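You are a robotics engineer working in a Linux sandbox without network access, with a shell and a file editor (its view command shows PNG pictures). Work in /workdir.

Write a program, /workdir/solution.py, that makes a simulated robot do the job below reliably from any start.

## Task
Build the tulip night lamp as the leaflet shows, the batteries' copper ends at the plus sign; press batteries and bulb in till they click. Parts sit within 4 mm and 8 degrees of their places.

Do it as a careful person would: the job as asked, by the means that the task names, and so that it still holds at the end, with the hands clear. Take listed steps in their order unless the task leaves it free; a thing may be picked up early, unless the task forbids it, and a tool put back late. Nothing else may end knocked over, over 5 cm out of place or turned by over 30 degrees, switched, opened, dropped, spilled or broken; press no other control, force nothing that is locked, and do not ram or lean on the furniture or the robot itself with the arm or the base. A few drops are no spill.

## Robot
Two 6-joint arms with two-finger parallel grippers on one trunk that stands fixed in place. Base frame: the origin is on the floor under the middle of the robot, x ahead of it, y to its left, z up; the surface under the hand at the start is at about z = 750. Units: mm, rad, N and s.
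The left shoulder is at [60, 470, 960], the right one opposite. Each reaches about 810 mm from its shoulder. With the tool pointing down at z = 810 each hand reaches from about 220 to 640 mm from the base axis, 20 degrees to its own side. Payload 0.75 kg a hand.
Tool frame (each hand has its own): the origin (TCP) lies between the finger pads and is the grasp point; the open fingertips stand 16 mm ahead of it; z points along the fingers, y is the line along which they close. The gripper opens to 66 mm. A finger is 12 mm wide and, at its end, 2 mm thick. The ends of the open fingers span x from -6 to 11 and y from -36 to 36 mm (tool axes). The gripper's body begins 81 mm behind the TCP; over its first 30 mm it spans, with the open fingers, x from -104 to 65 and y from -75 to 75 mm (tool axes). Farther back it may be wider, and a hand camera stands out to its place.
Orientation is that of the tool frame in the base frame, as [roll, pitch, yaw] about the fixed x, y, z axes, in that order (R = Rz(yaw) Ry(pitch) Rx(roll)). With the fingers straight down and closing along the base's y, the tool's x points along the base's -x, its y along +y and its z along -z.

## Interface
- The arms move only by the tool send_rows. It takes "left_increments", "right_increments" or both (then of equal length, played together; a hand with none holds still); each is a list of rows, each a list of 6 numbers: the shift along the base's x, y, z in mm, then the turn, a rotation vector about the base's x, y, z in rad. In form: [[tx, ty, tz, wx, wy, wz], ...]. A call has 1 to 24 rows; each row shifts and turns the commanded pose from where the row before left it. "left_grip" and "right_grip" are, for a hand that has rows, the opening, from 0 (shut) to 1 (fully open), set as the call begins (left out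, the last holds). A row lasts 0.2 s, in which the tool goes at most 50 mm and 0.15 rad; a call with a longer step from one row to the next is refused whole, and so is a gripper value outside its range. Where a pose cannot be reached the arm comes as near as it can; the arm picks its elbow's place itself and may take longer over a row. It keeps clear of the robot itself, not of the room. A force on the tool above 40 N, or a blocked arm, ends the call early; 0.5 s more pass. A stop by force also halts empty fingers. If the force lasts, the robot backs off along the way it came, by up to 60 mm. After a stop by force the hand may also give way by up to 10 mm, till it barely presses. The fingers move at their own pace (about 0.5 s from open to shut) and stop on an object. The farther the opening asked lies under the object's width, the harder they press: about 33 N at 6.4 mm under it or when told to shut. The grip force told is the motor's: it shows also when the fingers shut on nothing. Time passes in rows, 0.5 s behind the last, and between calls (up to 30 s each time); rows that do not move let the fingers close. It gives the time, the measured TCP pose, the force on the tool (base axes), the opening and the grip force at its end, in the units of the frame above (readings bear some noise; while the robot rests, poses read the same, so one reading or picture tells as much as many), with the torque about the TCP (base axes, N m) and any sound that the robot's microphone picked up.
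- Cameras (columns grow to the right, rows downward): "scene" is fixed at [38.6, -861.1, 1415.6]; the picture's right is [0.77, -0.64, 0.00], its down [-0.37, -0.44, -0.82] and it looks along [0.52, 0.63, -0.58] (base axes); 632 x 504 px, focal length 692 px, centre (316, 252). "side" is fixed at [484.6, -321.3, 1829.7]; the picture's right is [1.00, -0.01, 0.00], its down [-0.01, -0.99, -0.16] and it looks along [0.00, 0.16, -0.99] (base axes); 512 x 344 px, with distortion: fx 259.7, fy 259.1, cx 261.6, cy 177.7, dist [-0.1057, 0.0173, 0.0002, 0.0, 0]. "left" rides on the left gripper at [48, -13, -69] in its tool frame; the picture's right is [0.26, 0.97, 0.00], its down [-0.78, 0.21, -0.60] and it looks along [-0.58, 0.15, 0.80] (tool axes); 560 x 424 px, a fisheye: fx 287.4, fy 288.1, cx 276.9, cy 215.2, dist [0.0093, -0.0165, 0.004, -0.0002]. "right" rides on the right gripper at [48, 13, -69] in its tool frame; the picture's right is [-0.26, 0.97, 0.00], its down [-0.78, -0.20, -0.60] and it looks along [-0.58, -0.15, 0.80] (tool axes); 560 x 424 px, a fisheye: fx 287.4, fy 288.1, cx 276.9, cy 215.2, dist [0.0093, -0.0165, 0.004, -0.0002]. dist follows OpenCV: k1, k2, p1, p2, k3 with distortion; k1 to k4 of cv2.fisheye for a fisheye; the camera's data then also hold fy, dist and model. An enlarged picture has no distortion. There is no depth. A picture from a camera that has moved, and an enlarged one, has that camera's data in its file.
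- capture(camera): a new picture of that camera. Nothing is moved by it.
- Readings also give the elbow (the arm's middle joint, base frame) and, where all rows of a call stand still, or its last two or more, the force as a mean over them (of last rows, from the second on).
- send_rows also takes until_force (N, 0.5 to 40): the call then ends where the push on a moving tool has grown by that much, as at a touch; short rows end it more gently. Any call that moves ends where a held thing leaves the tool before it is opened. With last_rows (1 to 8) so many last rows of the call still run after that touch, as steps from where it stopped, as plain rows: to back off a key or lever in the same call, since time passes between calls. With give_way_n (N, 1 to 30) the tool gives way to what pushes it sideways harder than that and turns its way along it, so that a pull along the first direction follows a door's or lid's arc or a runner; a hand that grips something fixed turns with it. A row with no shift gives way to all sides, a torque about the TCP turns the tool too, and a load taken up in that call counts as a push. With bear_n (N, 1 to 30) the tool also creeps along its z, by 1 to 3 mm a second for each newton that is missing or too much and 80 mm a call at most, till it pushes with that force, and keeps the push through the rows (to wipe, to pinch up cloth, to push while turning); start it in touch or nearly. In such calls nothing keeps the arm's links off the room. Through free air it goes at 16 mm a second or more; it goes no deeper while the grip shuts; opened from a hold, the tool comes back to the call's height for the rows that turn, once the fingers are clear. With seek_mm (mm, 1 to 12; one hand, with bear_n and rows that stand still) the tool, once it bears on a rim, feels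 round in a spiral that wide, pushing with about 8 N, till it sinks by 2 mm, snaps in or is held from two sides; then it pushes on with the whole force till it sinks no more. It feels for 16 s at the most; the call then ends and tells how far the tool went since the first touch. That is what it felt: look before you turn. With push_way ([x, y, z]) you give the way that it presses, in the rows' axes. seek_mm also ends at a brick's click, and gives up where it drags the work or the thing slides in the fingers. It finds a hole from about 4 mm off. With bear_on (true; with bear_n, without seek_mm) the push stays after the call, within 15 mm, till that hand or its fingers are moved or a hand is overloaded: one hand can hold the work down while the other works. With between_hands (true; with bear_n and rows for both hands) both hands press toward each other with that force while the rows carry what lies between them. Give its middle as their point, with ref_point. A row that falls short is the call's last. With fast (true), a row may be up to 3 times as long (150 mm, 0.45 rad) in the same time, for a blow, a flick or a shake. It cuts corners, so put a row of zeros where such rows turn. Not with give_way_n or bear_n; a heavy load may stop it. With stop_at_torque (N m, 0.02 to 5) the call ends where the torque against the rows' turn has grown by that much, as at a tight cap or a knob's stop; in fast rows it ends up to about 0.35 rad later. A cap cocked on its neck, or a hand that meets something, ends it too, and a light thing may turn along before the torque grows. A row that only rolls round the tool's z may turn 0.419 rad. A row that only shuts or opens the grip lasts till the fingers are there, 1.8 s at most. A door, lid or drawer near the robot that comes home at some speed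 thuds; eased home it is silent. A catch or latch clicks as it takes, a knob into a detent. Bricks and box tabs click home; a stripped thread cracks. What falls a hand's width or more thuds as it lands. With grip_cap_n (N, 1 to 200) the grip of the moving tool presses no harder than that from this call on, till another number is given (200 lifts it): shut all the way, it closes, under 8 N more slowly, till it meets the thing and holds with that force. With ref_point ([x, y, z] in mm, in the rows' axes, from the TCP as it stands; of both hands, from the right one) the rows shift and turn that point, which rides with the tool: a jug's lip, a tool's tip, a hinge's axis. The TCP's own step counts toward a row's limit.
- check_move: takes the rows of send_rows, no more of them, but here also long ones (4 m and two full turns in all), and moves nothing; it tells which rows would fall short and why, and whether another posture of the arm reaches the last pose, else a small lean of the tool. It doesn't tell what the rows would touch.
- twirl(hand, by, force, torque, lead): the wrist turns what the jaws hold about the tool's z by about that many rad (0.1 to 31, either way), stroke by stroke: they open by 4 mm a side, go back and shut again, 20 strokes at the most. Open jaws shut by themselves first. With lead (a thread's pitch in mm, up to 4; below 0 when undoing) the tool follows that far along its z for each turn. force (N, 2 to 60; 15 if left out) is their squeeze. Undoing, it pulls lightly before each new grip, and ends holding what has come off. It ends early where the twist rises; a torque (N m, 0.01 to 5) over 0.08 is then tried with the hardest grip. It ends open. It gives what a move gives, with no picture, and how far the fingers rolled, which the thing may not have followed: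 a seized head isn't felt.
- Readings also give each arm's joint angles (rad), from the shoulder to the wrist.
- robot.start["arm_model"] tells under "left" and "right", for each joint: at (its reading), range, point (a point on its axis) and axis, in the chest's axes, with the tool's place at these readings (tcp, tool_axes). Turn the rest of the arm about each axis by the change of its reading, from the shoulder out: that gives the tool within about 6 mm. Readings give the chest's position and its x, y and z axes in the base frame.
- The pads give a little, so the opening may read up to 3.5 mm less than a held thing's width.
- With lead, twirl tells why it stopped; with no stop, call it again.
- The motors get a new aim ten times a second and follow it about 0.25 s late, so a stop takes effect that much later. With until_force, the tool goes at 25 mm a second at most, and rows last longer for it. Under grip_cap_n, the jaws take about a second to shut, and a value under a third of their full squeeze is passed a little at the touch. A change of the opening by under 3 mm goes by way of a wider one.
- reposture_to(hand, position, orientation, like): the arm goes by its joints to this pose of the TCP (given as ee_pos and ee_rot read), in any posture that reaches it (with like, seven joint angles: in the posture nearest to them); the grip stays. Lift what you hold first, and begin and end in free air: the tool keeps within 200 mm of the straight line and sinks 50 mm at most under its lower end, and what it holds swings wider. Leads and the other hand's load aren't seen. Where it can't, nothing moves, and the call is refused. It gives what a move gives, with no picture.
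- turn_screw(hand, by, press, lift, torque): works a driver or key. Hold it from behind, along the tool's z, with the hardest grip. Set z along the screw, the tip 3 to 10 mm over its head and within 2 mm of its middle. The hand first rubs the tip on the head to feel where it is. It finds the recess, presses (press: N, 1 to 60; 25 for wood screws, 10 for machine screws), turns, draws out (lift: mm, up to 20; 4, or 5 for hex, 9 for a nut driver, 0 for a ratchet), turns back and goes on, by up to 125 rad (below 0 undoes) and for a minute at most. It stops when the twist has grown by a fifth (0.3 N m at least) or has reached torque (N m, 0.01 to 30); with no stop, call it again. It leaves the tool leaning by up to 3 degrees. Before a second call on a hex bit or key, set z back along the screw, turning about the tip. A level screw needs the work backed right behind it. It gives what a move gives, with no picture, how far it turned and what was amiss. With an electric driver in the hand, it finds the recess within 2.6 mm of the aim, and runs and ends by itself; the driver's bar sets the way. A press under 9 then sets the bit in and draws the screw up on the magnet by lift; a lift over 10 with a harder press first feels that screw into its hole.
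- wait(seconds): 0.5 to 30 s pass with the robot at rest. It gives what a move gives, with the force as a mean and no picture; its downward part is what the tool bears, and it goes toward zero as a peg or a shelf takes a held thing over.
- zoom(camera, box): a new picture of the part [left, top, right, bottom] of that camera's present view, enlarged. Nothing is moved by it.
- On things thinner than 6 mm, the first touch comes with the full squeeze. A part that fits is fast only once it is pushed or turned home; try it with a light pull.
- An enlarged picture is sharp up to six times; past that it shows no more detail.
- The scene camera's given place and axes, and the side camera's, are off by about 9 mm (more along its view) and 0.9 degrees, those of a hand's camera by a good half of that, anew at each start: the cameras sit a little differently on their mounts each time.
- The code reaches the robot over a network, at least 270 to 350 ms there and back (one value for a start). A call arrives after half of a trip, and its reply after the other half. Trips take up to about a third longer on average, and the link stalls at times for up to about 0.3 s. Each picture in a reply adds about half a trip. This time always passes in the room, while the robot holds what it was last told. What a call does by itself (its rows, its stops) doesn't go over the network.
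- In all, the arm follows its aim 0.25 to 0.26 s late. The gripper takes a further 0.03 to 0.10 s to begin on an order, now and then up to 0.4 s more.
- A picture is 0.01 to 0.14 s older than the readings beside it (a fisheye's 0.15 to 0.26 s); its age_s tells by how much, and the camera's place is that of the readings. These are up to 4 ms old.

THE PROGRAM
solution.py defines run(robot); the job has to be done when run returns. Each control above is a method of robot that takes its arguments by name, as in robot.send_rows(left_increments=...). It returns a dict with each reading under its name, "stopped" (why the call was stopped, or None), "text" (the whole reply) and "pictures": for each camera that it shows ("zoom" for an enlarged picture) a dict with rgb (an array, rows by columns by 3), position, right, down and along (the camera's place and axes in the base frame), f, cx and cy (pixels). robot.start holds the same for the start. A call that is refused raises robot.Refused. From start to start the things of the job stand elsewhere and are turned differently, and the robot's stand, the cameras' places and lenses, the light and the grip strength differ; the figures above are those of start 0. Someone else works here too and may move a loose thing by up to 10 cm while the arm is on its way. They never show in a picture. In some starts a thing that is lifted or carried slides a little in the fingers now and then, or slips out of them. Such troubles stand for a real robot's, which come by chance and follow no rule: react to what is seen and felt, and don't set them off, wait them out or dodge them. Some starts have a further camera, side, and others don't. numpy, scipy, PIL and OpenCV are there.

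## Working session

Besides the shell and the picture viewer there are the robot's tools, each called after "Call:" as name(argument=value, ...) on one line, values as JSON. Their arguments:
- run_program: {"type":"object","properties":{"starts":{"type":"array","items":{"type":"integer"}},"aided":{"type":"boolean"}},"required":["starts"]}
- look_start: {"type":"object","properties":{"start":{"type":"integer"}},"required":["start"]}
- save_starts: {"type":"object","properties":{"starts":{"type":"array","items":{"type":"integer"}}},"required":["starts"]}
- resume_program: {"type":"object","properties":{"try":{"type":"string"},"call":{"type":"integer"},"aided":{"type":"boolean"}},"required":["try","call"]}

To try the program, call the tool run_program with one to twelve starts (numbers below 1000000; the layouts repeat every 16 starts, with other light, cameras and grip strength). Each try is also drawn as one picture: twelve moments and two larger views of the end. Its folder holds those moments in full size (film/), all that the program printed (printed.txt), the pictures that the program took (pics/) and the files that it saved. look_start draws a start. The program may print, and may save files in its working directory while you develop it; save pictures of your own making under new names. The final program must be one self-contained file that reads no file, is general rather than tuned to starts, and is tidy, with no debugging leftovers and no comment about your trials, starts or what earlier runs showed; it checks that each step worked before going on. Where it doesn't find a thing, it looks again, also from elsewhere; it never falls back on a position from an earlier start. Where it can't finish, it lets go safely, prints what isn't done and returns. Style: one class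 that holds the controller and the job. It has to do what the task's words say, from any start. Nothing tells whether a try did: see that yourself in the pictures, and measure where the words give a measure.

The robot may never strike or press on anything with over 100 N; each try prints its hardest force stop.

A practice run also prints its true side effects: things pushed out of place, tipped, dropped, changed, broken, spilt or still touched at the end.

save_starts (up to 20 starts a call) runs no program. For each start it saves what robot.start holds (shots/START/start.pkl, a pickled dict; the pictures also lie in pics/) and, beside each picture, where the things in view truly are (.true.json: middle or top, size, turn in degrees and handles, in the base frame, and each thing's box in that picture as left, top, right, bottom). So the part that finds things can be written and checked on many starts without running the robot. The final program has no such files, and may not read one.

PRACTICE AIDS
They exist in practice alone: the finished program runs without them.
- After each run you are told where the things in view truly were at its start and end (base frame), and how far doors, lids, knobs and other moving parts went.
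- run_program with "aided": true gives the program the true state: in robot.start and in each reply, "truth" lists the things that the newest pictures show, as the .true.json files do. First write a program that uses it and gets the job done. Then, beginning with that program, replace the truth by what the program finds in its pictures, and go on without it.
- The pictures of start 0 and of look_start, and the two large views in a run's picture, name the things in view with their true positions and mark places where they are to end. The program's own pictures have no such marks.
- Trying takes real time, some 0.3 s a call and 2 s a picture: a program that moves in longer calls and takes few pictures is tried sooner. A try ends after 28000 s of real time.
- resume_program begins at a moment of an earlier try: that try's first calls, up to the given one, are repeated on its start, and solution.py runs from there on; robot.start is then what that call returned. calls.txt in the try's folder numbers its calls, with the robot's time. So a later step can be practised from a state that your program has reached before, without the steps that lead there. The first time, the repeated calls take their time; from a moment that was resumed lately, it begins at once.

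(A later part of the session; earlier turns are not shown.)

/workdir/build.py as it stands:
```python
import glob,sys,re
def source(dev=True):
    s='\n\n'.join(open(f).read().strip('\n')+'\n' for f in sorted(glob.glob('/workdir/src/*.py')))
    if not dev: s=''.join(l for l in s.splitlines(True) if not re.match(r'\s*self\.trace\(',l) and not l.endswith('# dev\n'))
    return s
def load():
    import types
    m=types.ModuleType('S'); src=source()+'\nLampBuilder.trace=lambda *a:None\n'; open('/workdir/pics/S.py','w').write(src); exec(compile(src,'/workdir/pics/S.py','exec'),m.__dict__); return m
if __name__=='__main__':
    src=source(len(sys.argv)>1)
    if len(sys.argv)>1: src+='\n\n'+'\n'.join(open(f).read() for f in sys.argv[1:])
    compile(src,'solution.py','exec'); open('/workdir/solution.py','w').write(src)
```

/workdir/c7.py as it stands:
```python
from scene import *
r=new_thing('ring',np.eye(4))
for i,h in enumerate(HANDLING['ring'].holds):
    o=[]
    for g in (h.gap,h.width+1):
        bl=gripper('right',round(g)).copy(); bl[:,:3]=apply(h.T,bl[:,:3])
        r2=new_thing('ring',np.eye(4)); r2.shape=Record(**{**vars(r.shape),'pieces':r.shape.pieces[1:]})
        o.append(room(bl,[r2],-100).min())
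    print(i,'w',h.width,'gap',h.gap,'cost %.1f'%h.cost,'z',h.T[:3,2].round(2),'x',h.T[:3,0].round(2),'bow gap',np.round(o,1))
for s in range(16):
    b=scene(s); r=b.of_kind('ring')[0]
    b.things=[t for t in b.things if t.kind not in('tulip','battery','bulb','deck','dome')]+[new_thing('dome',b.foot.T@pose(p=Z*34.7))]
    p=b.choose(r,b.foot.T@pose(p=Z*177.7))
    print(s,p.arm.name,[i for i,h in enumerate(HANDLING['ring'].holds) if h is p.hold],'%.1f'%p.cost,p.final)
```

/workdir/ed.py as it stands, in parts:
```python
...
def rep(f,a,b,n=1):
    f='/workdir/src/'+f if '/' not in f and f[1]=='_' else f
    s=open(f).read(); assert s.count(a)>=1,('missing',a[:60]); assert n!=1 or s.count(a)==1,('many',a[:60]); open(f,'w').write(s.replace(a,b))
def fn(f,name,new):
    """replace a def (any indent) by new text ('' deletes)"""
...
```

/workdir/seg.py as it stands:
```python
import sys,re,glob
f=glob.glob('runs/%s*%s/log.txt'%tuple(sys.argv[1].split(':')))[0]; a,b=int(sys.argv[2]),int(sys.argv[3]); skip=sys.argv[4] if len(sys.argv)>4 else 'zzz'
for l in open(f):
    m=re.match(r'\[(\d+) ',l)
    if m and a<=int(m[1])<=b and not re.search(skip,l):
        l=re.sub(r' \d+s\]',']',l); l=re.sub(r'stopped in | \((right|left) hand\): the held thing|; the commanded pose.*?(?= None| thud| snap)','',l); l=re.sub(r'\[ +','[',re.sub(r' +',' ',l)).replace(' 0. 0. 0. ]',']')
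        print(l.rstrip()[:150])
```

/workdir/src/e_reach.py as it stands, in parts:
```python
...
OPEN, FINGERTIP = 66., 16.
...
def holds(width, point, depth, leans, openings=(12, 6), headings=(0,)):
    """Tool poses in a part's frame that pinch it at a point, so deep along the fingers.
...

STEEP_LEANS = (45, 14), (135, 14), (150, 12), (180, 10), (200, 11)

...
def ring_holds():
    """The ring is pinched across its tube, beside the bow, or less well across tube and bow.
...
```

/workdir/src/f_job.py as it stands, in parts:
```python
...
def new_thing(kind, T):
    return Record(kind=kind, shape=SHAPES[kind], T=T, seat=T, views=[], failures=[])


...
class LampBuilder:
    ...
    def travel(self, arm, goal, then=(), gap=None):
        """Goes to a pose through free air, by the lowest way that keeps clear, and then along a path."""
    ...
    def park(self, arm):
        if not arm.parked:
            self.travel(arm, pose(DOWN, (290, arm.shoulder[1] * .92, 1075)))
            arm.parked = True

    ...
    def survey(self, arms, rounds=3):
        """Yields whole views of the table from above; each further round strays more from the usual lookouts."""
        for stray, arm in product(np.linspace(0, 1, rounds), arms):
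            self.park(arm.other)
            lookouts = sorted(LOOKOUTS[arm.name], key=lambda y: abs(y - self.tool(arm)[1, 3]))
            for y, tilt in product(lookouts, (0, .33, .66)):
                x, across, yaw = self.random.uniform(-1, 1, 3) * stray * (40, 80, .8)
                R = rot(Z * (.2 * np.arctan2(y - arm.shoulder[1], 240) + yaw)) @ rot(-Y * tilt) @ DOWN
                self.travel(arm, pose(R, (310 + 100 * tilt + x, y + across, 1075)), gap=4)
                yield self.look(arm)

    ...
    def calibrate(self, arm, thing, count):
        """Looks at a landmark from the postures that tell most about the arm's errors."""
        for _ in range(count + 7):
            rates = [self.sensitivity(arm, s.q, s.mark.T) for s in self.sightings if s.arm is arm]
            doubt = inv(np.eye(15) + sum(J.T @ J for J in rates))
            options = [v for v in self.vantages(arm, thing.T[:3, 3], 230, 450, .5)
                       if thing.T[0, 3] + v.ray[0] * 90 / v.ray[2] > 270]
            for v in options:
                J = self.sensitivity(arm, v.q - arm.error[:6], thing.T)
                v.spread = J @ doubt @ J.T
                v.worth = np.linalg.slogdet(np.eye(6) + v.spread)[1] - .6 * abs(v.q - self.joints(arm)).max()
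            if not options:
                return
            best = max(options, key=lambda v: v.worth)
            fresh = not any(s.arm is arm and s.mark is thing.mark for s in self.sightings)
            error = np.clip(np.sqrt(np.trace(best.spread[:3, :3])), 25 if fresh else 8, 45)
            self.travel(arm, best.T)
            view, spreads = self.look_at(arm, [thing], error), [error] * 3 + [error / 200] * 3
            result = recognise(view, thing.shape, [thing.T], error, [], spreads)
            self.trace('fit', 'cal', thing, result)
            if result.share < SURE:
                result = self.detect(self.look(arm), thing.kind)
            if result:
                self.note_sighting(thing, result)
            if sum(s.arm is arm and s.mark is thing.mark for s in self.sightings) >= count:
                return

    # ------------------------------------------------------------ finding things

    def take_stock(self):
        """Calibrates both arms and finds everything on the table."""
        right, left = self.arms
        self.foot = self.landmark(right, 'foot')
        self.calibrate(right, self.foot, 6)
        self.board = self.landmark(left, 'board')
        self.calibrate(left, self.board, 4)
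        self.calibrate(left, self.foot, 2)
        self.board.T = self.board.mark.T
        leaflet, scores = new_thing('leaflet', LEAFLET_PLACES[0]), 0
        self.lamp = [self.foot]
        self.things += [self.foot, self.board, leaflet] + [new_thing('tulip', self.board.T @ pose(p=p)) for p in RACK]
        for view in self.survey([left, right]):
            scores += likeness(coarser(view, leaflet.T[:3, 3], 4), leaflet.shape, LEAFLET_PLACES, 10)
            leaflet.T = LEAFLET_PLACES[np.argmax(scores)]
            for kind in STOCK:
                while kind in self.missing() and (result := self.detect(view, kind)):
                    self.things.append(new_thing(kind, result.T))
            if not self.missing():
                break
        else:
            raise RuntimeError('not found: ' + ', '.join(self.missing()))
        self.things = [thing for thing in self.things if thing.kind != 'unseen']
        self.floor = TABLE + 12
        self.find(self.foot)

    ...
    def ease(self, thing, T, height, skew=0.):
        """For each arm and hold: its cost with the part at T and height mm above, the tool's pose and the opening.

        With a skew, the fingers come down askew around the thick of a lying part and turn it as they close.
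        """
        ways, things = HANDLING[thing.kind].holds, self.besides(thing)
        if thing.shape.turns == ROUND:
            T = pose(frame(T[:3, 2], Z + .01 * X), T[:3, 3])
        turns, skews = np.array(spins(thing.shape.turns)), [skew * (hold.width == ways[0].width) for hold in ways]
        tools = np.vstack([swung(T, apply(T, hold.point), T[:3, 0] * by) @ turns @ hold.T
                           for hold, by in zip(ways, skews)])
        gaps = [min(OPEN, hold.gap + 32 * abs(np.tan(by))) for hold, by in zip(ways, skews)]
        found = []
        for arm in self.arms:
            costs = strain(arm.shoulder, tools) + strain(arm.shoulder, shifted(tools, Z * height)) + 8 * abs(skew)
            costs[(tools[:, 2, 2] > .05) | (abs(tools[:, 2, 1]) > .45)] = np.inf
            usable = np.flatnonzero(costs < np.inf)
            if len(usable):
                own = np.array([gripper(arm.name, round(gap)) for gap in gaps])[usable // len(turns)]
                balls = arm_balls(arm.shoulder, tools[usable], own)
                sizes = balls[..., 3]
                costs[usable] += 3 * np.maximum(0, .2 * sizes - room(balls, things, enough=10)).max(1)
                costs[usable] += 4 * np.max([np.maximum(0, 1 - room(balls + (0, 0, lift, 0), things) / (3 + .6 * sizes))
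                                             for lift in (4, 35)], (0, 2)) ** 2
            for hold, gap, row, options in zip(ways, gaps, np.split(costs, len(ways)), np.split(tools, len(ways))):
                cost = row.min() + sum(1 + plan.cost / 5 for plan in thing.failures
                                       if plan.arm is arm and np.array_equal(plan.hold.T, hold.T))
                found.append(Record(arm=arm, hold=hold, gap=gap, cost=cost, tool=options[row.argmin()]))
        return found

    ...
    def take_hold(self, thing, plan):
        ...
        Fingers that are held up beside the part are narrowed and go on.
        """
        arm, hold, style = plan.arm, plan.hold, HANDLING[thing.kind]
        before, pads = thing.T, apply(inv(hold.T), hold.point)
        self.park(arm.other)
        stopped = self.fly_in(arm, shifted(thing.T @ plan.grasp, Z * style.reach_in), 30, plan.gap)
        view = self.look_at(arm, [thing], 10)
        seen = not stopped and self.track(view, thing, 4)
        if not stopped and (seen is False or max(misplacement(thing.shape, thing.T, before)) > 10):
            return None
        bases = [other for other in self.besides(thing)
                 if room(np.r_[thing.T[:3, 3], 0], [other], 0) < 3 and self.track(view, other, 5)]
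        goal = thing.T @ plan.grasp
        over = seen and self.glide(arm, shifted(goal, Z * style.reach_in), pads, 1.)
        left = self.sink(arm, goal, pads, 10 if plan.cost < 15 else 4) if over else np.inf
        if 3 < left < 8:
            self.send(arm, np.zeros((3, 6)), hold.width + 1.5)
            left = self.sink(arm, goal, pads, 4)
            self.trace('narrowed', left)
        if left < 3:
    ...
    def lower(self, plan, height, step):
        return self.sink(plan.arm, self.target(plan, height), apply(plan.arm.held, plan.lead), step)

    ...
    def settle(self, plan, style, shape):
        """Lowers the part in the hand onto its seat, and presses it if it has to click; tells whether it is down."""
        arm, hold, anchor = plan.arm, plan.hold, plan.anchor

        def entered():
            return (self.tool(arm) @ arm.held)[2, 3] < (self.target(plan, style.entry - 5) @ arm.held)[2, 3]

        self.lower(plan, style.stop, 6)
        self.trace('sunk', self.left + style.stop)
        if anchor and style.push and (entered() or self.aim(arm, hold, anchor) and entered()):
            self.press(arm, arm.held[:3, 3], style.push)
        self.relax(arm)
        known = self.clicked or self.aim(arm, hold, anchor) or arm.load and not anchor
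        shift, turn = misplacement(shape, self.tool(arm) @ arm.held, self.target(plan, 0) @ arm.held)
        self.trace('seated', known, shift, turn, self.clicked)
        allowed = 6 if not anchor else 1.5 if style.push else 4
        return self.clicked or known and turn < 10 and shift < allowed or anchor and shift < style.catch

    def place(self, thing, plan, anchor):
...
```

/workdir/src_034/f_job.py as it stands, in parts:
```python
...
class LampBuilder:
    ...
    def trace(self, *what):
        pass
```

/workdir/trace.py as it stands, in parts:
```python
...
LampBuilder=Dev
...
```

```bash
cd /workdir && python3 seg.py 037:195 251 330 | cut -c1-170 | head -70
```

```text
[251] fit track foot 0.95 moved [-0.1 0.1 0.2 0. -0. 0. ] vs [2.6 -1.1 0.8]
[251] fit track deck 0.86 moved [0.6 1.2 1.4 -0.3 0.2 0.3] vs [3.1 -1. 1.7]
[251] checked True 1.87 0.35
[251] === install bulb
[253] fit find bulb 0.88 moved [5. -11.7 7.5 1.5 -0.4 -2. ] vs [3.3 0.4 0.4]
[256] fit track bulb 0.87 moved [-0.3 -0.2 -0.2 -0.2 0. 0.1] vs [3.1 0.1 0.2]
[256] plan bulb [307.5 23.4 763.3] right cost 6.9 via [249.5 -277.5 755.2] lean -90 gap 20
[257] mv r [16.6 -6.6 -25.1 -4.2 20.3 59.5] -> [307.4 10.8 806.9] F [2.2 2.6 2.7] gap 19.8 g0.1
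[258] fit track bulb 0.89 moved [0.2 0.1 0.3 0. -0. -0. ] vs [3.3 0.2 0.5]
[259] mv r [-1.6 -1.6 -5.8 -0.9 -3.6 1. ] -> [304.2 8.9 801.9] F [0.4 2.4 2.3] gap 19.8 g0.1
[260] mv r [-0.6 0.7 -9.2] -> [303.3 9.2 792.4] F [1.5 1.4 1.5] gap 19.8 g0.1
[261] mv r [0.1 0.4 -7.3] -> [302.9 8.8 783.3] F [-1.2 -1.8 1.6] gap 19.8 g0.0
[262] mv r [0.4 0.9 -5.6] -> [303.4 8.5 779.4] F [-3. -5.3 3.7] gap 19.8 g0.1
[263] mv r [0. 0.4 -1.7] -> [303.5 8.9 777.4] F [-3.3 -6.8 4.2] gap 19.8 g0.0
[264] mv r [0. 0. 0. 0. 0. 0.] -> [303.6 9.4 776.9] F [-2.2 -5.6 3.8] gap 11.8 g27.5
[265] mv r [1.8 7.3 65.7 2.1 -0.5 0.1] -> [302.2 10.8 814.1] F [1. -0.6 -3. ] gap 11.7 g26.6
[266] fit held bulb 0.88 moved [0.5 0.1 0.2 0.4 -0.1 -0.6] vs [3.1 -0.3 -0.2]
[266] picked True
[267] mv r [-43.2 -308.4 -28.4 -3.3 9.9 38.2] -> [266.6 -286.1 884.7] F [0.3 0.5 2.8] gap 11.7 g27.1
[268] mv r [-43.2 -308.4 -28.4 -3.3 9.9 38.2] -> [261.4 -287.6 818.1] F [1.6 0.5 2.6] gap 11.7 g26.8
[269] fit held bulb 0.87 moved [-0.1 -0.1 -0.1 -0. -0. 0.3] vs [3.2 0.3 0.1]
[270] mv r [-2.2 -3.4 -23.3 -3.5 -1.5 0.9] -> [259.6 -291.2 795. ] F [1.4 0.6 3.5] gap 11.7 g27.2
[271] mv r [-2. 0.8 -6.] -> [257.4 -290.2 788.5] F [1.3 0.8 2.5] gap 11.7 g26.7
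[272] mv r [-0.8 0. -5.5] -> [257.3 -289.8 783.9] F [0.8 1.4 3.3] gap 11.7 g27.0
[273] mv r [-0.7 -0.3 -5.7] -> [256.7 -290.5 778.1] F [1.1 0.7 3.2] gap 11.7 g26.8
[274] mv r [-0.2 0.3 -5.7] -> [256.5 -290.4 772. ] F [1.5 1.1 2.9] gap 11.7 g26.9
[275] mv r [0.1 0.3 -5.3] -> [256.6 -290.3 769.7] F [1.8 1.3 2.9] gap 11.7 g27.2
[276] mv r [-0. 0.2 -3.] -> [256.3 -290.6 769.6] F [-0.1 1.7 3.6] gap 11.7 g27.2
[277] mv r [0.3 0.5 -2.9] -> [256.1 -290.8 769.4] F [0.1 0.4 2.4] gap 11.7 g27.3
[278] mv r [0.5 0.7 -2.7] -> [256. -291. 769.2] F [0.5 0.7 4.5] gap 11.7 g27.4
[279] mv r [0.6 0.6 -2.6] -> [255.7 -291.1 769. ] F [1. -0.5 7.1] gap 11.7 g27.0
[279] sunk 0.33
[280] mv r [-1.4 -3.3 13.9 -0.2 -0.1 0.2] -> [251.9 -296. 776. ] F [2.4 3.7 -5. ] gap 11.7 g26.9
[281] fit held bulb 0.87 moved [-0. -0.1 0. -0.1 -0. 0.2] vs [3. -0.1 0.7]
[281] seated True 10.73 1.34 False
[282] mv r [4.6 6.1 42.1 1.2 -0.9 -0.1] -> [252.2 -294.5 814.8] F [-0.2 -1. -4.4] gap 11.7 g26.9
[283] mv r [4.5 -2.5 -22.6 0.1 0.3 -0.5] -> [264.7 -290.2 802.3] F [2.2 1. 2.8] gap 11.7 g26.8
[284] fit held bulb 0.86 moved [-0. 0. 0. 0.1 0. 0. ] vs [3. 0.1 0.8]
[285] mv r [-6.8 -0.4 -12.2] -> [257.7 -290.8 790.1] F [1.4 0.9 3.5] gap 11.7 g27.0
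[286] mv r [-1.3 0.4 -5.9] -> [256.1 -289.9 784.7] F [0.2 1.5 3.6] gap 11.7 g26.9
[287] mv r [0.4 -0.4 -6.] -> [256.4 -290.2 777.7] F [2. 0.7 3.2] gap 11.7 g26.4
[288] mv r [0.1 -0.1 -5.5] -> [256.5 -290.4 772.9] F [0. 1.5 2.1] gap 11.7 g26.6
[289] mv r [-0.1 0.1 -3.1] -> [256.3 -290.3 770.7] F [1. 1. 2.9] gap 11.7 g26.8
[290] mv r [0.1 0. -4.] -> [256.1 -290.6 770.5] F [0.8 0.2 3.6] gap 11.7 g27.0
[291] mv r [0.4 0.3 -3.8] -> [255.9 -290.7 770.4] F [-0.1 0.5 3.2] gap 11.7 g27.1
[292] mv r [0.6 0.4 -3.7] -> [256. -290.9 770.2] F [0.6 0.5 2.2] gap 11.7 g27.3
[293] mv r [0.5 0.6 -3.5] -> [255.9 -291. 770.1] F [0.4 1.6 3.1] gap 11.7 g27.0
[293] sunk 1.45
[294] mv r [-2.6 -1.6 15.3 -0.2 -0. 0.1] -> [251.2 -295.3 777.5] F [2.7 4.5 -3.6] gap 11.7 g26.9
[295] fit held bulb 0.87 moved [-0.1 -0.1 -0. -0.1 -0. 0.2] vs [3.4 0.8 0.1]
[295] seated True 11.53 0.43 False
[296] mv r [4.6 6.1 40.6 1.2 -0.9 -0.1] -> [251.1 -292.7 815.3] F [-0.6 0.2 -5.4] gap 11.7 g27.0
[297] mv r [5.6 -4.2 -23.1 -1.2 1. -0. ] -> [264.5 -289.9 802.4] F [1.1 0.6 2.8] gap 11.7 g26.6
[298] fit held bulb 0.87 moved [0. 0. 0. 0.1 0.1 0. ] vs [2.8 0.3 0.9]
[299] mv r [-6.7 -0.6 -12.3] -> [258.1 -291.7 790. ] F [1.3 1.2 2.6] gap 11.7 g27.3
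[300] mv r [-1.5 1.4 -5.8] -> [257.1 -290.4 784.9] F [1.4 0.8 3.2] gap 11.7 g27.2
[301] mv r [-0.7 0.1 -4.6] -> [256. -289.6 780. ] F [1.3 1. 3.4] gap 11.7 g26.9
[302] mv r [0.4 -0.6 -4.4] -> [255.9 -289.3 775.9] F [0.3 1. 3.2] gap 11.7 g26.9
[303] mv r [0.5 -0.9 -4.6] -> [255.8 -290.2 771.5] F [0.9 1.1 3.2] gap 11.7 g27.0
[304] mv r [0.6 -0. -4.9] -> [255.5 -290.4 770.8] F [0.5 1.2 3.3] gap 11.7 g27.3
[305] mv r [0.9 0.2 -4.2] -> [255.4 -290.9 769.9] F [-0.2 0.4 2.7] gap 11.7 g27.2
[306] mv r [0.8 0.7 -3.3] -> [255.2 -291.1 769.8] F [0.6 1. 2.8] gap 11.7 g27.0
[307] mv r [0.8 0.8 -3.2] -> [255.1 -291.3 769.6] F [-0.5 -0.6 2.2] gap 11.7 g27.0
[307] sunk 0.99
[308] mv r [-4.8 -1.3 14.6 -0.3 0. 0.2] -> [249.3 -295. 776.9] F [3.8 2.9 -4.5] gap 11.7 g27.3
[309] fit held bulb 0.86 moved [-0.1 -0. 0.1 -0.1 -0. 0.1] vs [3.5 -0. 0.6]
[309] seated True 12.09 0.86 False
[310] mv r [4.5 6.1 41.1 1.2 -0.9 -0.1] -> [249.3 -293. 815.8] F [0.8 -0.9 -5.1] gap 11.7 g26.9
[311] mv r [8.8 189. -31.1 -1.6 0.2 -60.3] -> [269. -97.1 823.1] F [1.2 1.2 1.3] gap 11.7 g26.5
[312] mv r [8.8 189. -31.1 -1.6 0.2 -60.3] -> [265.9 -96.6 795.4] F [0.3 1.5 1.9] gap 11.7 g27.1
```

```bash
cd /workdir && python3 seg.py 037:201 443 500 | cut -c1-170 | head -48;  python3 seg.py 037:200 345 421 | cut -c1-150 | grep -v " mv "
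```

```text
[443] fit track lamp 0.69 moved [0. 0.3 0. -0. -0. -0. ] vs [-2.4 -4.2 0.5]
[443] fit track dome 0.92 moved [0.6 0.6 0.6 -0.1 0. -0. ] vs [-2.8 -4.9 0.3]
[443] checked True 0.98 0.09
[443] === install ring
[445] fit find ring 0.94 moved [0.5 -1.6 2.1 -1.7 -0.1 0.3] vs [-2.7 -3.5 4.1]
[447] fit track ring 0.88 moved [-0. 0.3 -0.9 1.3 -0. 0.1] vs [-2.8 -3.4 3.3]
[447] plan ring [417. -66.2 752. ] right cost 14.8 via [444. -288.5 750. ] lean 45 gap 47
[448] mv r [3.5 -19.4 -49.6 10.1 -27.2 -3.6] -> [407.9 -57.8 804.1] F [-2.6 -5.8 3.2] gap 47.2 g0.0
[449] fit track ring 0.84 moved [-0.3 -0.4 -0.1 -0. 0.4 -0. ] vs [-3. -3.7 3.1]
[450] mv r [3.2 -4.7 -8.1 -1.3 -0.3 -3.6] -> [411.9 -61.1 795.7] F [-2. -4.9 2.2] gap 47.2 g0.2
[451] mv r [-2.6 0.7 -6.4] -> [410.1 -59.3 791.4] F [-1.4 -1.3 2.9] gap 47.2 g0.1
[452] mv r [1. -3. 4.7 -0.5 0.3 -0.2] -> [411.3 -64.6 795.8] F [-2.7 -4.8 2.6] gap 47.2 g0.1
[453] mv r [-1.1 3.4 -3.2] -> [409.6 -60.2 792.4] F [-2.9 -6. 2. ] gap 47.2 g0.1
[454] mv r [-0.2 -0.2 -9.5] -> [409.1 -61. 781.7] F [-1.2 -4.4 2.5] gap 47.2 g0.1
[455] mv r [0.3 0.7 -8.4] -> [409. -60.9 772.9] F [-3. -5.7 2.9] gap 47.2 g0.1
[456] mv r [0. 0. 0. 0. 0. 0.] -> [409.5 -58.3 773.2] F [-2.7 -4.7 2.9] gap 32.2 g1.6
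[457] mv r [-0.3 -0.8 57.9 0.6 -0.2 -0.4] -> [408.6 -61.9 812.1] F [4.6 6.8 -4.3] gap 32.1 g1.8
[458] fit held ring 0.76 moved [-0.1 -0.5 0.4 0.1 0.4 0.4] vs [-2.6 -4.1 2.4]
[458] picked True
[459] mv r [35.9 -240. -13.7 54.6 66.1 102.8] -> [431.1 -232.2 883.7] F [6.3 4.6 -2.1] gap 32.1 g1.6
[460] mv r [35.9 -240. -13.7 54.6 66.1 102.8] -> [437.7 -313.8 845. ] F [0.6 -0.1 2.3] gap 32.1 g1.4
[461] mv r [35.9 -240. -13.7 54.6 66.1 102.8] -> [434.5 -310.3 808. ] F [-5.4 -0.6 2.9] gap 32.1 g1.9
[462] fit held ring 0.77 moved [-0.4 0.2 -1.3 -1.9 0.8 -0.2] vs [-4.8 -2.2 0.6]
[463] mv r [8.8 7.6 -1.7 8.3 -2.6 0.3] -> [443.1 -301.4 804.5] F [-6.2 -0.4 2. ] gap 32.1 g1.6
[464] mv r [1.3 1.3 -5.3] -> [443.9 -300.7 799.8] F [-5.4 -0.7 2.8] gap 32.1 g1.2
[465] mv r [0.5 0.5 -5.4] -> [444.9 -299.9 794.1] F [-5.4 -0.1 3. ] gap 32.1 g0.9
[466] mv r [-0.5 -0.2 -5.4] -> [444.7 -299.8 788.8] F [-4.3 -0.7 2.6] gap 32.1 g1.3
[467] mv r [-0.3 -0.3 -5.4] -> [444.1 -300. 784.3] F [-3.1 -0.2 2.9] gap 32.1 g1.7
[468] mv r [0.3 -0.2 -5.9] -> [443.8 -299.8 779.1] F [-4.2 -1.4 5.1] gap 32.2 g1.7
[469] mv r [0.7 -0.3 -3.3] -> [444.2 -299.6 776.6] F [-7.4 -0.7 7.6] gap 32.3 g2.2
[470] mv r [0.2 -0.6 -4.1] -> [445.5 -299.3 776.1] F [-7.9 -1.2 11.8] gap 32.9 g3.1
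[470] sunk 4.55
[471] mv r [0.2 2.1 6.4 0.3 -0.2 0.2] -> [445.7 -299.1 776.4] F [-6.2 -1.7 5.7] gap 32.5 g2.6
[472] fit held ring 0.58 moved [0.1 -0.9 1.2 -4.9 -2.5 -0.1] vs [-4.4 -3.1 -1.7]
[472] seated True 6.15 4.82 False
[473] mv r [-1.3 -0.9 55.1 -0.1 -0.5 0.3] -> [444.1 -299.5 815.8] F [4.6 1.5 -3.6] gap 32.4 g1.0
[474] mv r [1.5 -4.4 -16.6 4.8 1.8 -0.7] -> [444.7 -304.1 814.3] F [-6. -0.8 2.1] gap 32.4 g1.5
[475] fit held ring 0.71 moved [-0.5 0.3 2. 7. 5.3 -1. ] vs [-4.4 -2.8 1. ]
[476] mv r [-1.8 2.6 -10.6 -7.3 -5. 1. ] -> [444.3 -302.8 804.4] F [-5.7 -1. 2.6] gap 32.4 g1.8
[477] mv r [-0.4 3.6 -6.9] -> [443.9 -299.3 797.6] F [-5.2 -0.8 2.6] gap 32.4 g1.6
[478] mv r [0.1 0.2 -5.5] -> [443.6 -298.9 791.8] F [-4.9 0.3 2.7] gap 32.4 g1.1
[479] mv r [0.4 -0.1 -5.5] -> [444.4 -298.4 786.4] F [-5.2 -1.2 2.4] gap 32.4 g1.5
[480] mv r [-0.3 -0.7 -5.5] -> [444.8 -298.4 781.3] F [-2.6 -1.1 2.5] gap 32.4 g1.1
[481] mv r [-0.8 -0.7 -5.7] -> [444.6 -298.6 777.7] F [-2.4 -0.3 3.3] gap 32.5 g1.6
[482] mv r [-0.7 -0.4 -3.9] -> [445.1 -298.5 777.6] F [0.4 -1. 7.8] gap 32.5 g2.5
[482] sunk 8.6
[483] mv r [2.4 2.5 6. 0.5 -0.4 0.2] -> [445.1 -298.3 777.5] F [-1.4 -2.2 6.8] gap 32.5 g2.0
[484] fit held ring 0.69 moved [-0. 0.4 -0.2 1.2 -0.7 -1.1] vs [-4.4 -2.8 0.5]
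[351] fit track board 0.86 moved [-0.5 -0.8 0. -0. -0. 0.2] vs [-6.6 -0.1 0. ]
[352] fit held tulip 0.90 moved [1.5 1.3 -0.3 1.1 -0.9 0.1] vs [-4.4 4.3 -4.2]
[352] picked True
[355] fit track deck 0.79 moved [-0.5 0.7 -0.2 -0. -0. 0. ] vs [-1.7 6.1 0.7]
[355] fit held tulip 0.90 moved [-0.9 0.1 0.1 0.2 0.5 -0. ] vs [-3.1 5.7 -1.8]
[362] fit track deck 0.75 moved [0.4 -0.4 0.1 0.1 -0.1 0.1] vs [-1.3 5.7 0.8]
[362] fit held tulip 0.78 moved [0. -0.1 -0.2 -0. 0.1 0.1] vs [-2.7 5.7 -1.4]
[364] fit track deck 0.79 moved [-0.3 0.1 -0.4 0.1 0. 0.1] vs [-1.6 5.8 0.4]
[364] fit held tulip 0.77 moved [0.5 -0.9 0.1 -0.5 -0.3 0. ] vs [-3. 6. -2.]
[370] sunk -1.63
[371] fit track deck 0.86 moved [0.4 -0.2 -0. -0. -0.1 0.1] vs [-2.2 5.6 0.4]
[371] fit slid tulip 0.86 moved [-2.4 3.4 -0.7 1.7 1.1 -0.2] vs [-3.7 7.3 -2.5]
[371] seated True 5.12 2.85 False
[374] fit track deck 0.82 moved [-0.9 0.1 0.2 -0.1 -0. -0. ] vs [-2.1 5.8 0.6]
[374] fit slid tulip 0.92 moved [2.6 -3.8 1.1 -3.4 -2.6 -0.1] vs [-3.8 7.7 -1.7]
[374] tip [-16.5 22.4 2.6]
[383] fit track deck 0.81 moved [0.3 -0.6 -0.2 -0.1 -0.1 -0. ] vs [-1.8 5.3 0.3]
[383] fit slid tulip 0.63 moved [7.7 -9.2 -4.6 -10.7 -9.1 6.9] vs [-28.1 30.6 -24.9]
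[386] fit track deck 0.80 moved [0.3 -0.1 0. 0. -0. 0.1] vs [-1.5 5.1 0.4]
[386] fit slid tulip 0.65 moved [9.9 -4.5 -2.6 -7.2 -10.5 0.3] vs [-18.9 34.8 28.2]
[386] tip [4.5 -10.5 1.8]
[392] sunk 18.11
[394] fit track deck 0.85 moved [-1.4 -1. 0.1 0.1 0. 0. ] vs [-1.9 5.1 0.5]
[394] fit slid tulip 0.78 moved [14.6 -23.9 4.2 -8.9 -9.4 3.1] vs [-9.7 21.1 18.8]
[394] seated True 36.96 14.18 False
[397] fit track deck 0.85 moved [-0.3 -0.4 -0. -0. 0. -0. ] vs [-2.1 4.7 0.5]
[397] fit slid tulip 0.82 moved [25.4 -28.4 -1.2 -12.9 -8.5 -0.9] vs [-4.4 5.2 -1.4]
[404] fit track deck 0.81 moved [0.2 0.3 0.1 -0. -0. 0.1] vs [-1.9 5. 0.6]
[404] fit held tulip 0.89 moved [1.2 -1.6 -1.7 -1.1 0.3 0. ] vs [-3. 4.9 -3.3]
[407] fit track deck 0.84 moved [-0. -0. -0.1 -0. -0. -0. ] vs [-1.9 4.9 0.5]
[407] fit slid tulip 0.92 moved [0.4 -2.3 -3.3 -1.3 0.1 0.5] vs [-2.9 4.2 -6.2]
[416] sunk -2.53
[418] fit track deck 0.89 moved [-0.1 0.4 0.4 -0. -0. 0.1] vs [-2.1 5.3 -0.1]
[418] fit held tulip 0.91 moved [-0.1 -0.2 0.2 -0.2 0.2 0. ] vs [-2.2 4. -6.6]
[418] seated True 3.41 0.63 False
[420] placed True
[421] fit track deck 0.84 moved [-0.1 -0.3 -0.4 -0. 0. 0.1] vs [-2.2 5.1 0.5]
[421] fit track tulip 0.88 moved [0.8 0.9 -1.6 -2.2 1.3 -0. ] vs [-1.7 6.2 -1.7]
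[421] checked True 1.98 2.54
[421] === install tulip
```

```bash
cd /workdir && grep -n "def ring_holds" -A16 src/e_reach.py && grep -n "misses\|finder" src/f_job.py; cat ed.py
```

```text
155:def ring_holds():
156-    """The ring is pinched across its tube, beside the bow, or less well across tube and bow.
157-
158-    The steep leans serve to fetch it from afar, and to turn it over by way of its side.
159-    """
160-    usual = [hold for tilt, depth, cost in ((0, 10.5, 0), (15, 12, .2), (30, 14, 2))
161-             for width, y, headings, extra in ((26, 2.5, (90, 270), 0), (34, -4.5, (0, 180), 2.5))
162-             for hold in holds(width, np.array([0, y, 8]), depth, {-tilt: 1.5 * cost + extra, tilt: cost + extra},
163-                               (13, 7), headings)]
164-    steep = [hold for (side, heading), (lean, depth) in product(((-1, 90), (1, 270)), STEEP_LEANS)
165-             for hold in holds(26, Z * 7, depth, {side * lean: 9}, (11,), (heading,))]
166-    return usual + steep + holds(34, np.array([0, -4.5, 9]), 15, {45: 10}, (13,), (0, 180))
167-
168-
169-STRADDLES = holds(16, Z * 15, 16, {0: 0, 12: .5, 24: 1.5}, (4,), range(0, 360, 20))
170-TULIP_LEANS = {0: .6, 15: .1, 25: 0, 33: .1, 40: .5, 48: 2.5, 57: 4, 70: 6}
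171-HANDLING = {
import re
def rep(f,a,b,n=1):
    f='/workdir/src/'+f if '/' not in f and f[1]=='_' else f
    s=open(f).read(); assert s.count(a)>=1,('missing',a[:60]); assert n!=1 or s.count(a)==1,('many',a[:60]); open(f,'w').write(s.replace(a,b))
def fn(f,name,new):
    """replace a def (any indent) by new text ('' deletes)"""
    f='/workdir/src/'+f if '/' not in f and f[1]=='_' else f
    L=open(f).read().split('\n'); i=[k for k,l in enumerate(L) if re.match(r'\s*def %s\('%name,l)]; assert len(i)==1,(name,i); i=i[0]
    ind=len(L[i])-len(L[i].lstrip()); j=i+1
    while j<len(L) and (not L[j].strip() or len(L[j])-len(L[j].lstrip())>ind): j+=1
    if new.strip():
        while not L[j-1].strip(): j-=1
        L[i:j]=new.strip('\n').split('\n')
    else: L[i:j]=[]
    open(f,'w').write('\n'.join(L))
```

```bash
cd /workdir && cat > e41.py <<'E'
from ed import *
fn('e_reach.py','ring_holds','''def ring_holds():
    """The ring is pinched across its tube, beside the bow, or less well across tube and bow.

    Fingers that lean over the bow keep farther from it. The steep leans serve to fetch the ring from afar, and
    to turn it over by way of its side.
    """
    found, sides = [], ((-1, 90), (1, 270))
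    for (side, heading), (lean, depth, cost) in product(sides, RING_LEANS):
        over = (min(0, side * lean) / 30) ** 2
        found += holds(26, np.array([0, 2.5 + 4 * over, 8]), depth, {lean: cost + 4 * over}, (13, 7), (heading,))
        found += holds(34, np.array([0, -4.5, 8]), depth, {lean: cost + 2.5}, (13, 7), (heading + 90,))
    for (side, heading), (lean, depth) in product(sides, STEEP_LEANS):
        found += holds(26, Z * 7, depth, {side * lean: 9}, (11,), (heading,))
    return found + holds(34, np.array([0, -4.5, 9]), 15, {45: 10}, (13,), (0, 180))
''')
rep('e_reach.py',"STEEP_LEANS = (45, 14)","RING_LEANS = (0, 10.5, 0), (15, 12, .2), (-15, 12, .3), (30, 14, 2), (-30, 14, 3)\nSTEEP_LEANS = (45, 14)")
rep('f_job.py',"views=[], failures=[])","views=[], failures=[], finder=None, misses=0)")
rep('f_job.py','''        self.park(arm.other)
        self.travel(arm, best.T, gap=OPEN)
        return arm
''','''        self.park(arm.other)
        self.travel(arm, best.T, gap=OPEN)
        thing.finder = arm
        return arm
''')
rep('f_job.py','''        With a skew, the fingers come down askew around the thick of a lying part and turn it as they close.
''','''        With a skew, the fingers come down askew around the thick of a lying part and turn it as they close.
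        Holds that have failed cost more; once the part was not where it was expected, so does the arm that did not
        find it.
''')
rep('f_job.py','''            costs[(tools[:, 2, 2] > .05)''','''            costs += thing.misses * (arm is not thing.finder)
            costs[(tools[:, 2, 2] > .05)''')
rep('f_job.py','''thing.T, before)) > 10):
            return None
''','''thing.T, before)) > 10):
            thing.misses += 1
            return None
''')
rep('f_job.py','''        """Looks at a landmark from the postures that tell most about the arm's errors."""
''','''        """Looks at a landmark from so many postures that tell most about the arm's errors; tells whether it could."""
''')
rep('f_job.py','''            if not options:
                return
            best = max(options, key=lambda v: v.worth)
''','''            if not options:
                continue
            best = max(options, key=lambda v: v.worth)
''')
rep('f_job.py','''for s in self.sightings) >= count:
                return
''','''for s in self.sightings) >= count:
                return True
        return False
''')
rep('f_job.py','''        """Calibrates both arms and finds everything on the table."""''','''        """Calibrates both arms, with a landmark that both have seen, and finds everything on the table."""''')
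rep('f_job.py','''        self.calibrate(left, self.foot, 2)
        self.board.T = self.board.mark.T
''','''        if not self.calibrate(left, self.foot, 2):
            self.park(left)
            self.calibrate(right, self.board, 2)
        self.foot.T, self.board.T = self.foot.mark.T, self.board.mark.T
''')
rep('f_job.py','''        self.lower(plan, style.stop, 6)
        self.trace('sunk', self.left + style.stop)
''','''        left = self.lower(plan, style.stop, 6)
        self.trace('sunk', self.left + style.stop)
''')
rep('f_job.py','''        allowed = 6 if not anchor else 1.5 if style.push else 4
        return self.clicked or known and turn < 10 and shift < allowed or anchor and shift < style.catch
''','''        down = shift < (1.5 if style.push else 4) if anchor else min(shift, left) < 6
        return self.clicked or known and turn < 10 and down or anchor and shift < style.catch
''')
E
python3 e41.py && python3 build.py && python3 lint.py && python3 c7.py | awk '{print}' | cut -c1-120 | (head -40 | awk 'NR%2==1'; ) ; python3 c7.py | tail -16
```

```text
big fit 42
undefined run trouble
1939 lines
0 w 26 gap 39 cost 0.0 z [ 0.  0. -1.] x [-0. -1.  0.] bow gap [4.3 3.3]
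2 w 34 gap 47 cost 2.5 z [ 0.  0. -1.] x [ 1. -0.  0.] bow gap [ 4.4 -1.6]
4 w 26 gap 39 cost 1.2 z [ 0.    0.26 -0.97] x [-0.   -0.97 -0.26] bow gap [3.2 1.6]
6 w 34 gap 47 cost 2.7 z [-0.26  0.   -0.97] x [ 0.97 -0.   -0.26] bow gap [ 4.4 -1.6]
8 w 26 gap 39 cost 0.3 z [-0.   -0.26 -0.97] x [-0.   -0.97  0.26] bow gap [5.4 5.4]
10 w 34 gap 47 cost 2.8 z [ 0.26 -0.   -0.97] x [ 0.97 -0.    0.26] bow gap [ 4.4 -1.6]
12 w 26 gap 39 cost 6.0 z [ 0.    0.5  -0.87] x [-0.   -0.87 -0.5 ] bow gap [2.1 0.1]
14 w 34 gap 47 cost 4.5 z [-0.5   0.   -0.87] x [ 0.87 -0.   -0.5 ] bow gap [ 4.4 -1.6]
16 w 26 gap 39 cost 3.0 z [-0.   -0.5  -0.87] x [-0.   -0.87  0.5 ] bow gap [6.4 6.4]
18 w 34 gap 47 cost 5.5 z [ 0.5  -0.   -0.87] x [ 0.87 -0.    0.5 ] bow gap [ 4.4 -1.6]
20 w 26 gap 39 cost 0.0 z [ 0.  0. -1.] x [0. 1. 0.] bow gap [3.6 2.4]
22 w 34 gap 47 cost 2.5 z [ 0.  0. -1.] x [-1.  0.  0.] bow gap [ 4.4 -1.6]
24 w 26 gap 39 cost 0.2 z [-0.   -0.26 -0.97] x [ 0.    0.97 -0.26] bow gap [5.2 5.1]
26 w 34 gap 47 cost 2.7 z [ 0.26 -0.   -0.97] x [-0.97  0.   -0.26] bow gap [ 4.4 -1.6]
28 w 26 gap 39 cost 1.3 z [ 0.    0.26 -0.97] x [0.   0.97 0.26] bow gap [2.3 0.7]
30 w 34 gap 47 cost 2.8 z [-0.26  0.   -0.97] x [-0.97  0.    0.26] bow gap [ 4.4 -1.6]
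32 w 26 gap 39 cost 2.0 z [-0.   -0.5  -0.87] x [ 0.    0.87 -0.5 ] bow gap [6.3 6.3]
34 w 34 gap 47 cost 4.5 z [ 0.5  -0.   -0.87] x [-0.87  0.   -0.5 ] bow gap [ 4.4 -1.6]
36 w 26 gap 39 cost 7.0 z [ 0.    0.5  -0.87] x [0.   0.87 0.5 ] bow gap [ 1.6 -0.8]
38 w 34 gap 47 cost 5.5 z [-0.5   0.   -0.87] x [-0.87  0.    0.5 ] bow gap [ 4.4 -1.6]
0 right [34] 102.5 False
1 right [0] 6.8 False
2 right [2] 3.5 True
3 right [32] 2.8 True
4 right [0] 0.6 True
5 right [0] 0.6 True
6 right [28] 3.1 True
7 right [8] 0.9 True
8 right [32] 3.0 True
9 right [20] 0.7 True
10 left [24] 7.5 False
11 right [0] 0.1 True
12 right [0] 1.0 True
13 right [0] 0.4 True
14 left [34] 16.0 False
15 right [4] 2.1 True
```

```bash
cd /workdir && cat > x_tie.py <<'E'

_cal0 = LampBuilder.calibrate
def _calibrate(self, arm, thing, count):
    if arm.name == 'left' and thing.kind == 'foot' and thing.T[1, 3] < -185:
        print('FORCED tie')
        return False
    return _cal0(self, arm, thing, count)
LampBuilder.calibrate = _calibrate
E
python3 build.py trace.py x_tie.py && python3 -c "import solution" && cp -r src src_038
```

```text
(no output)
```

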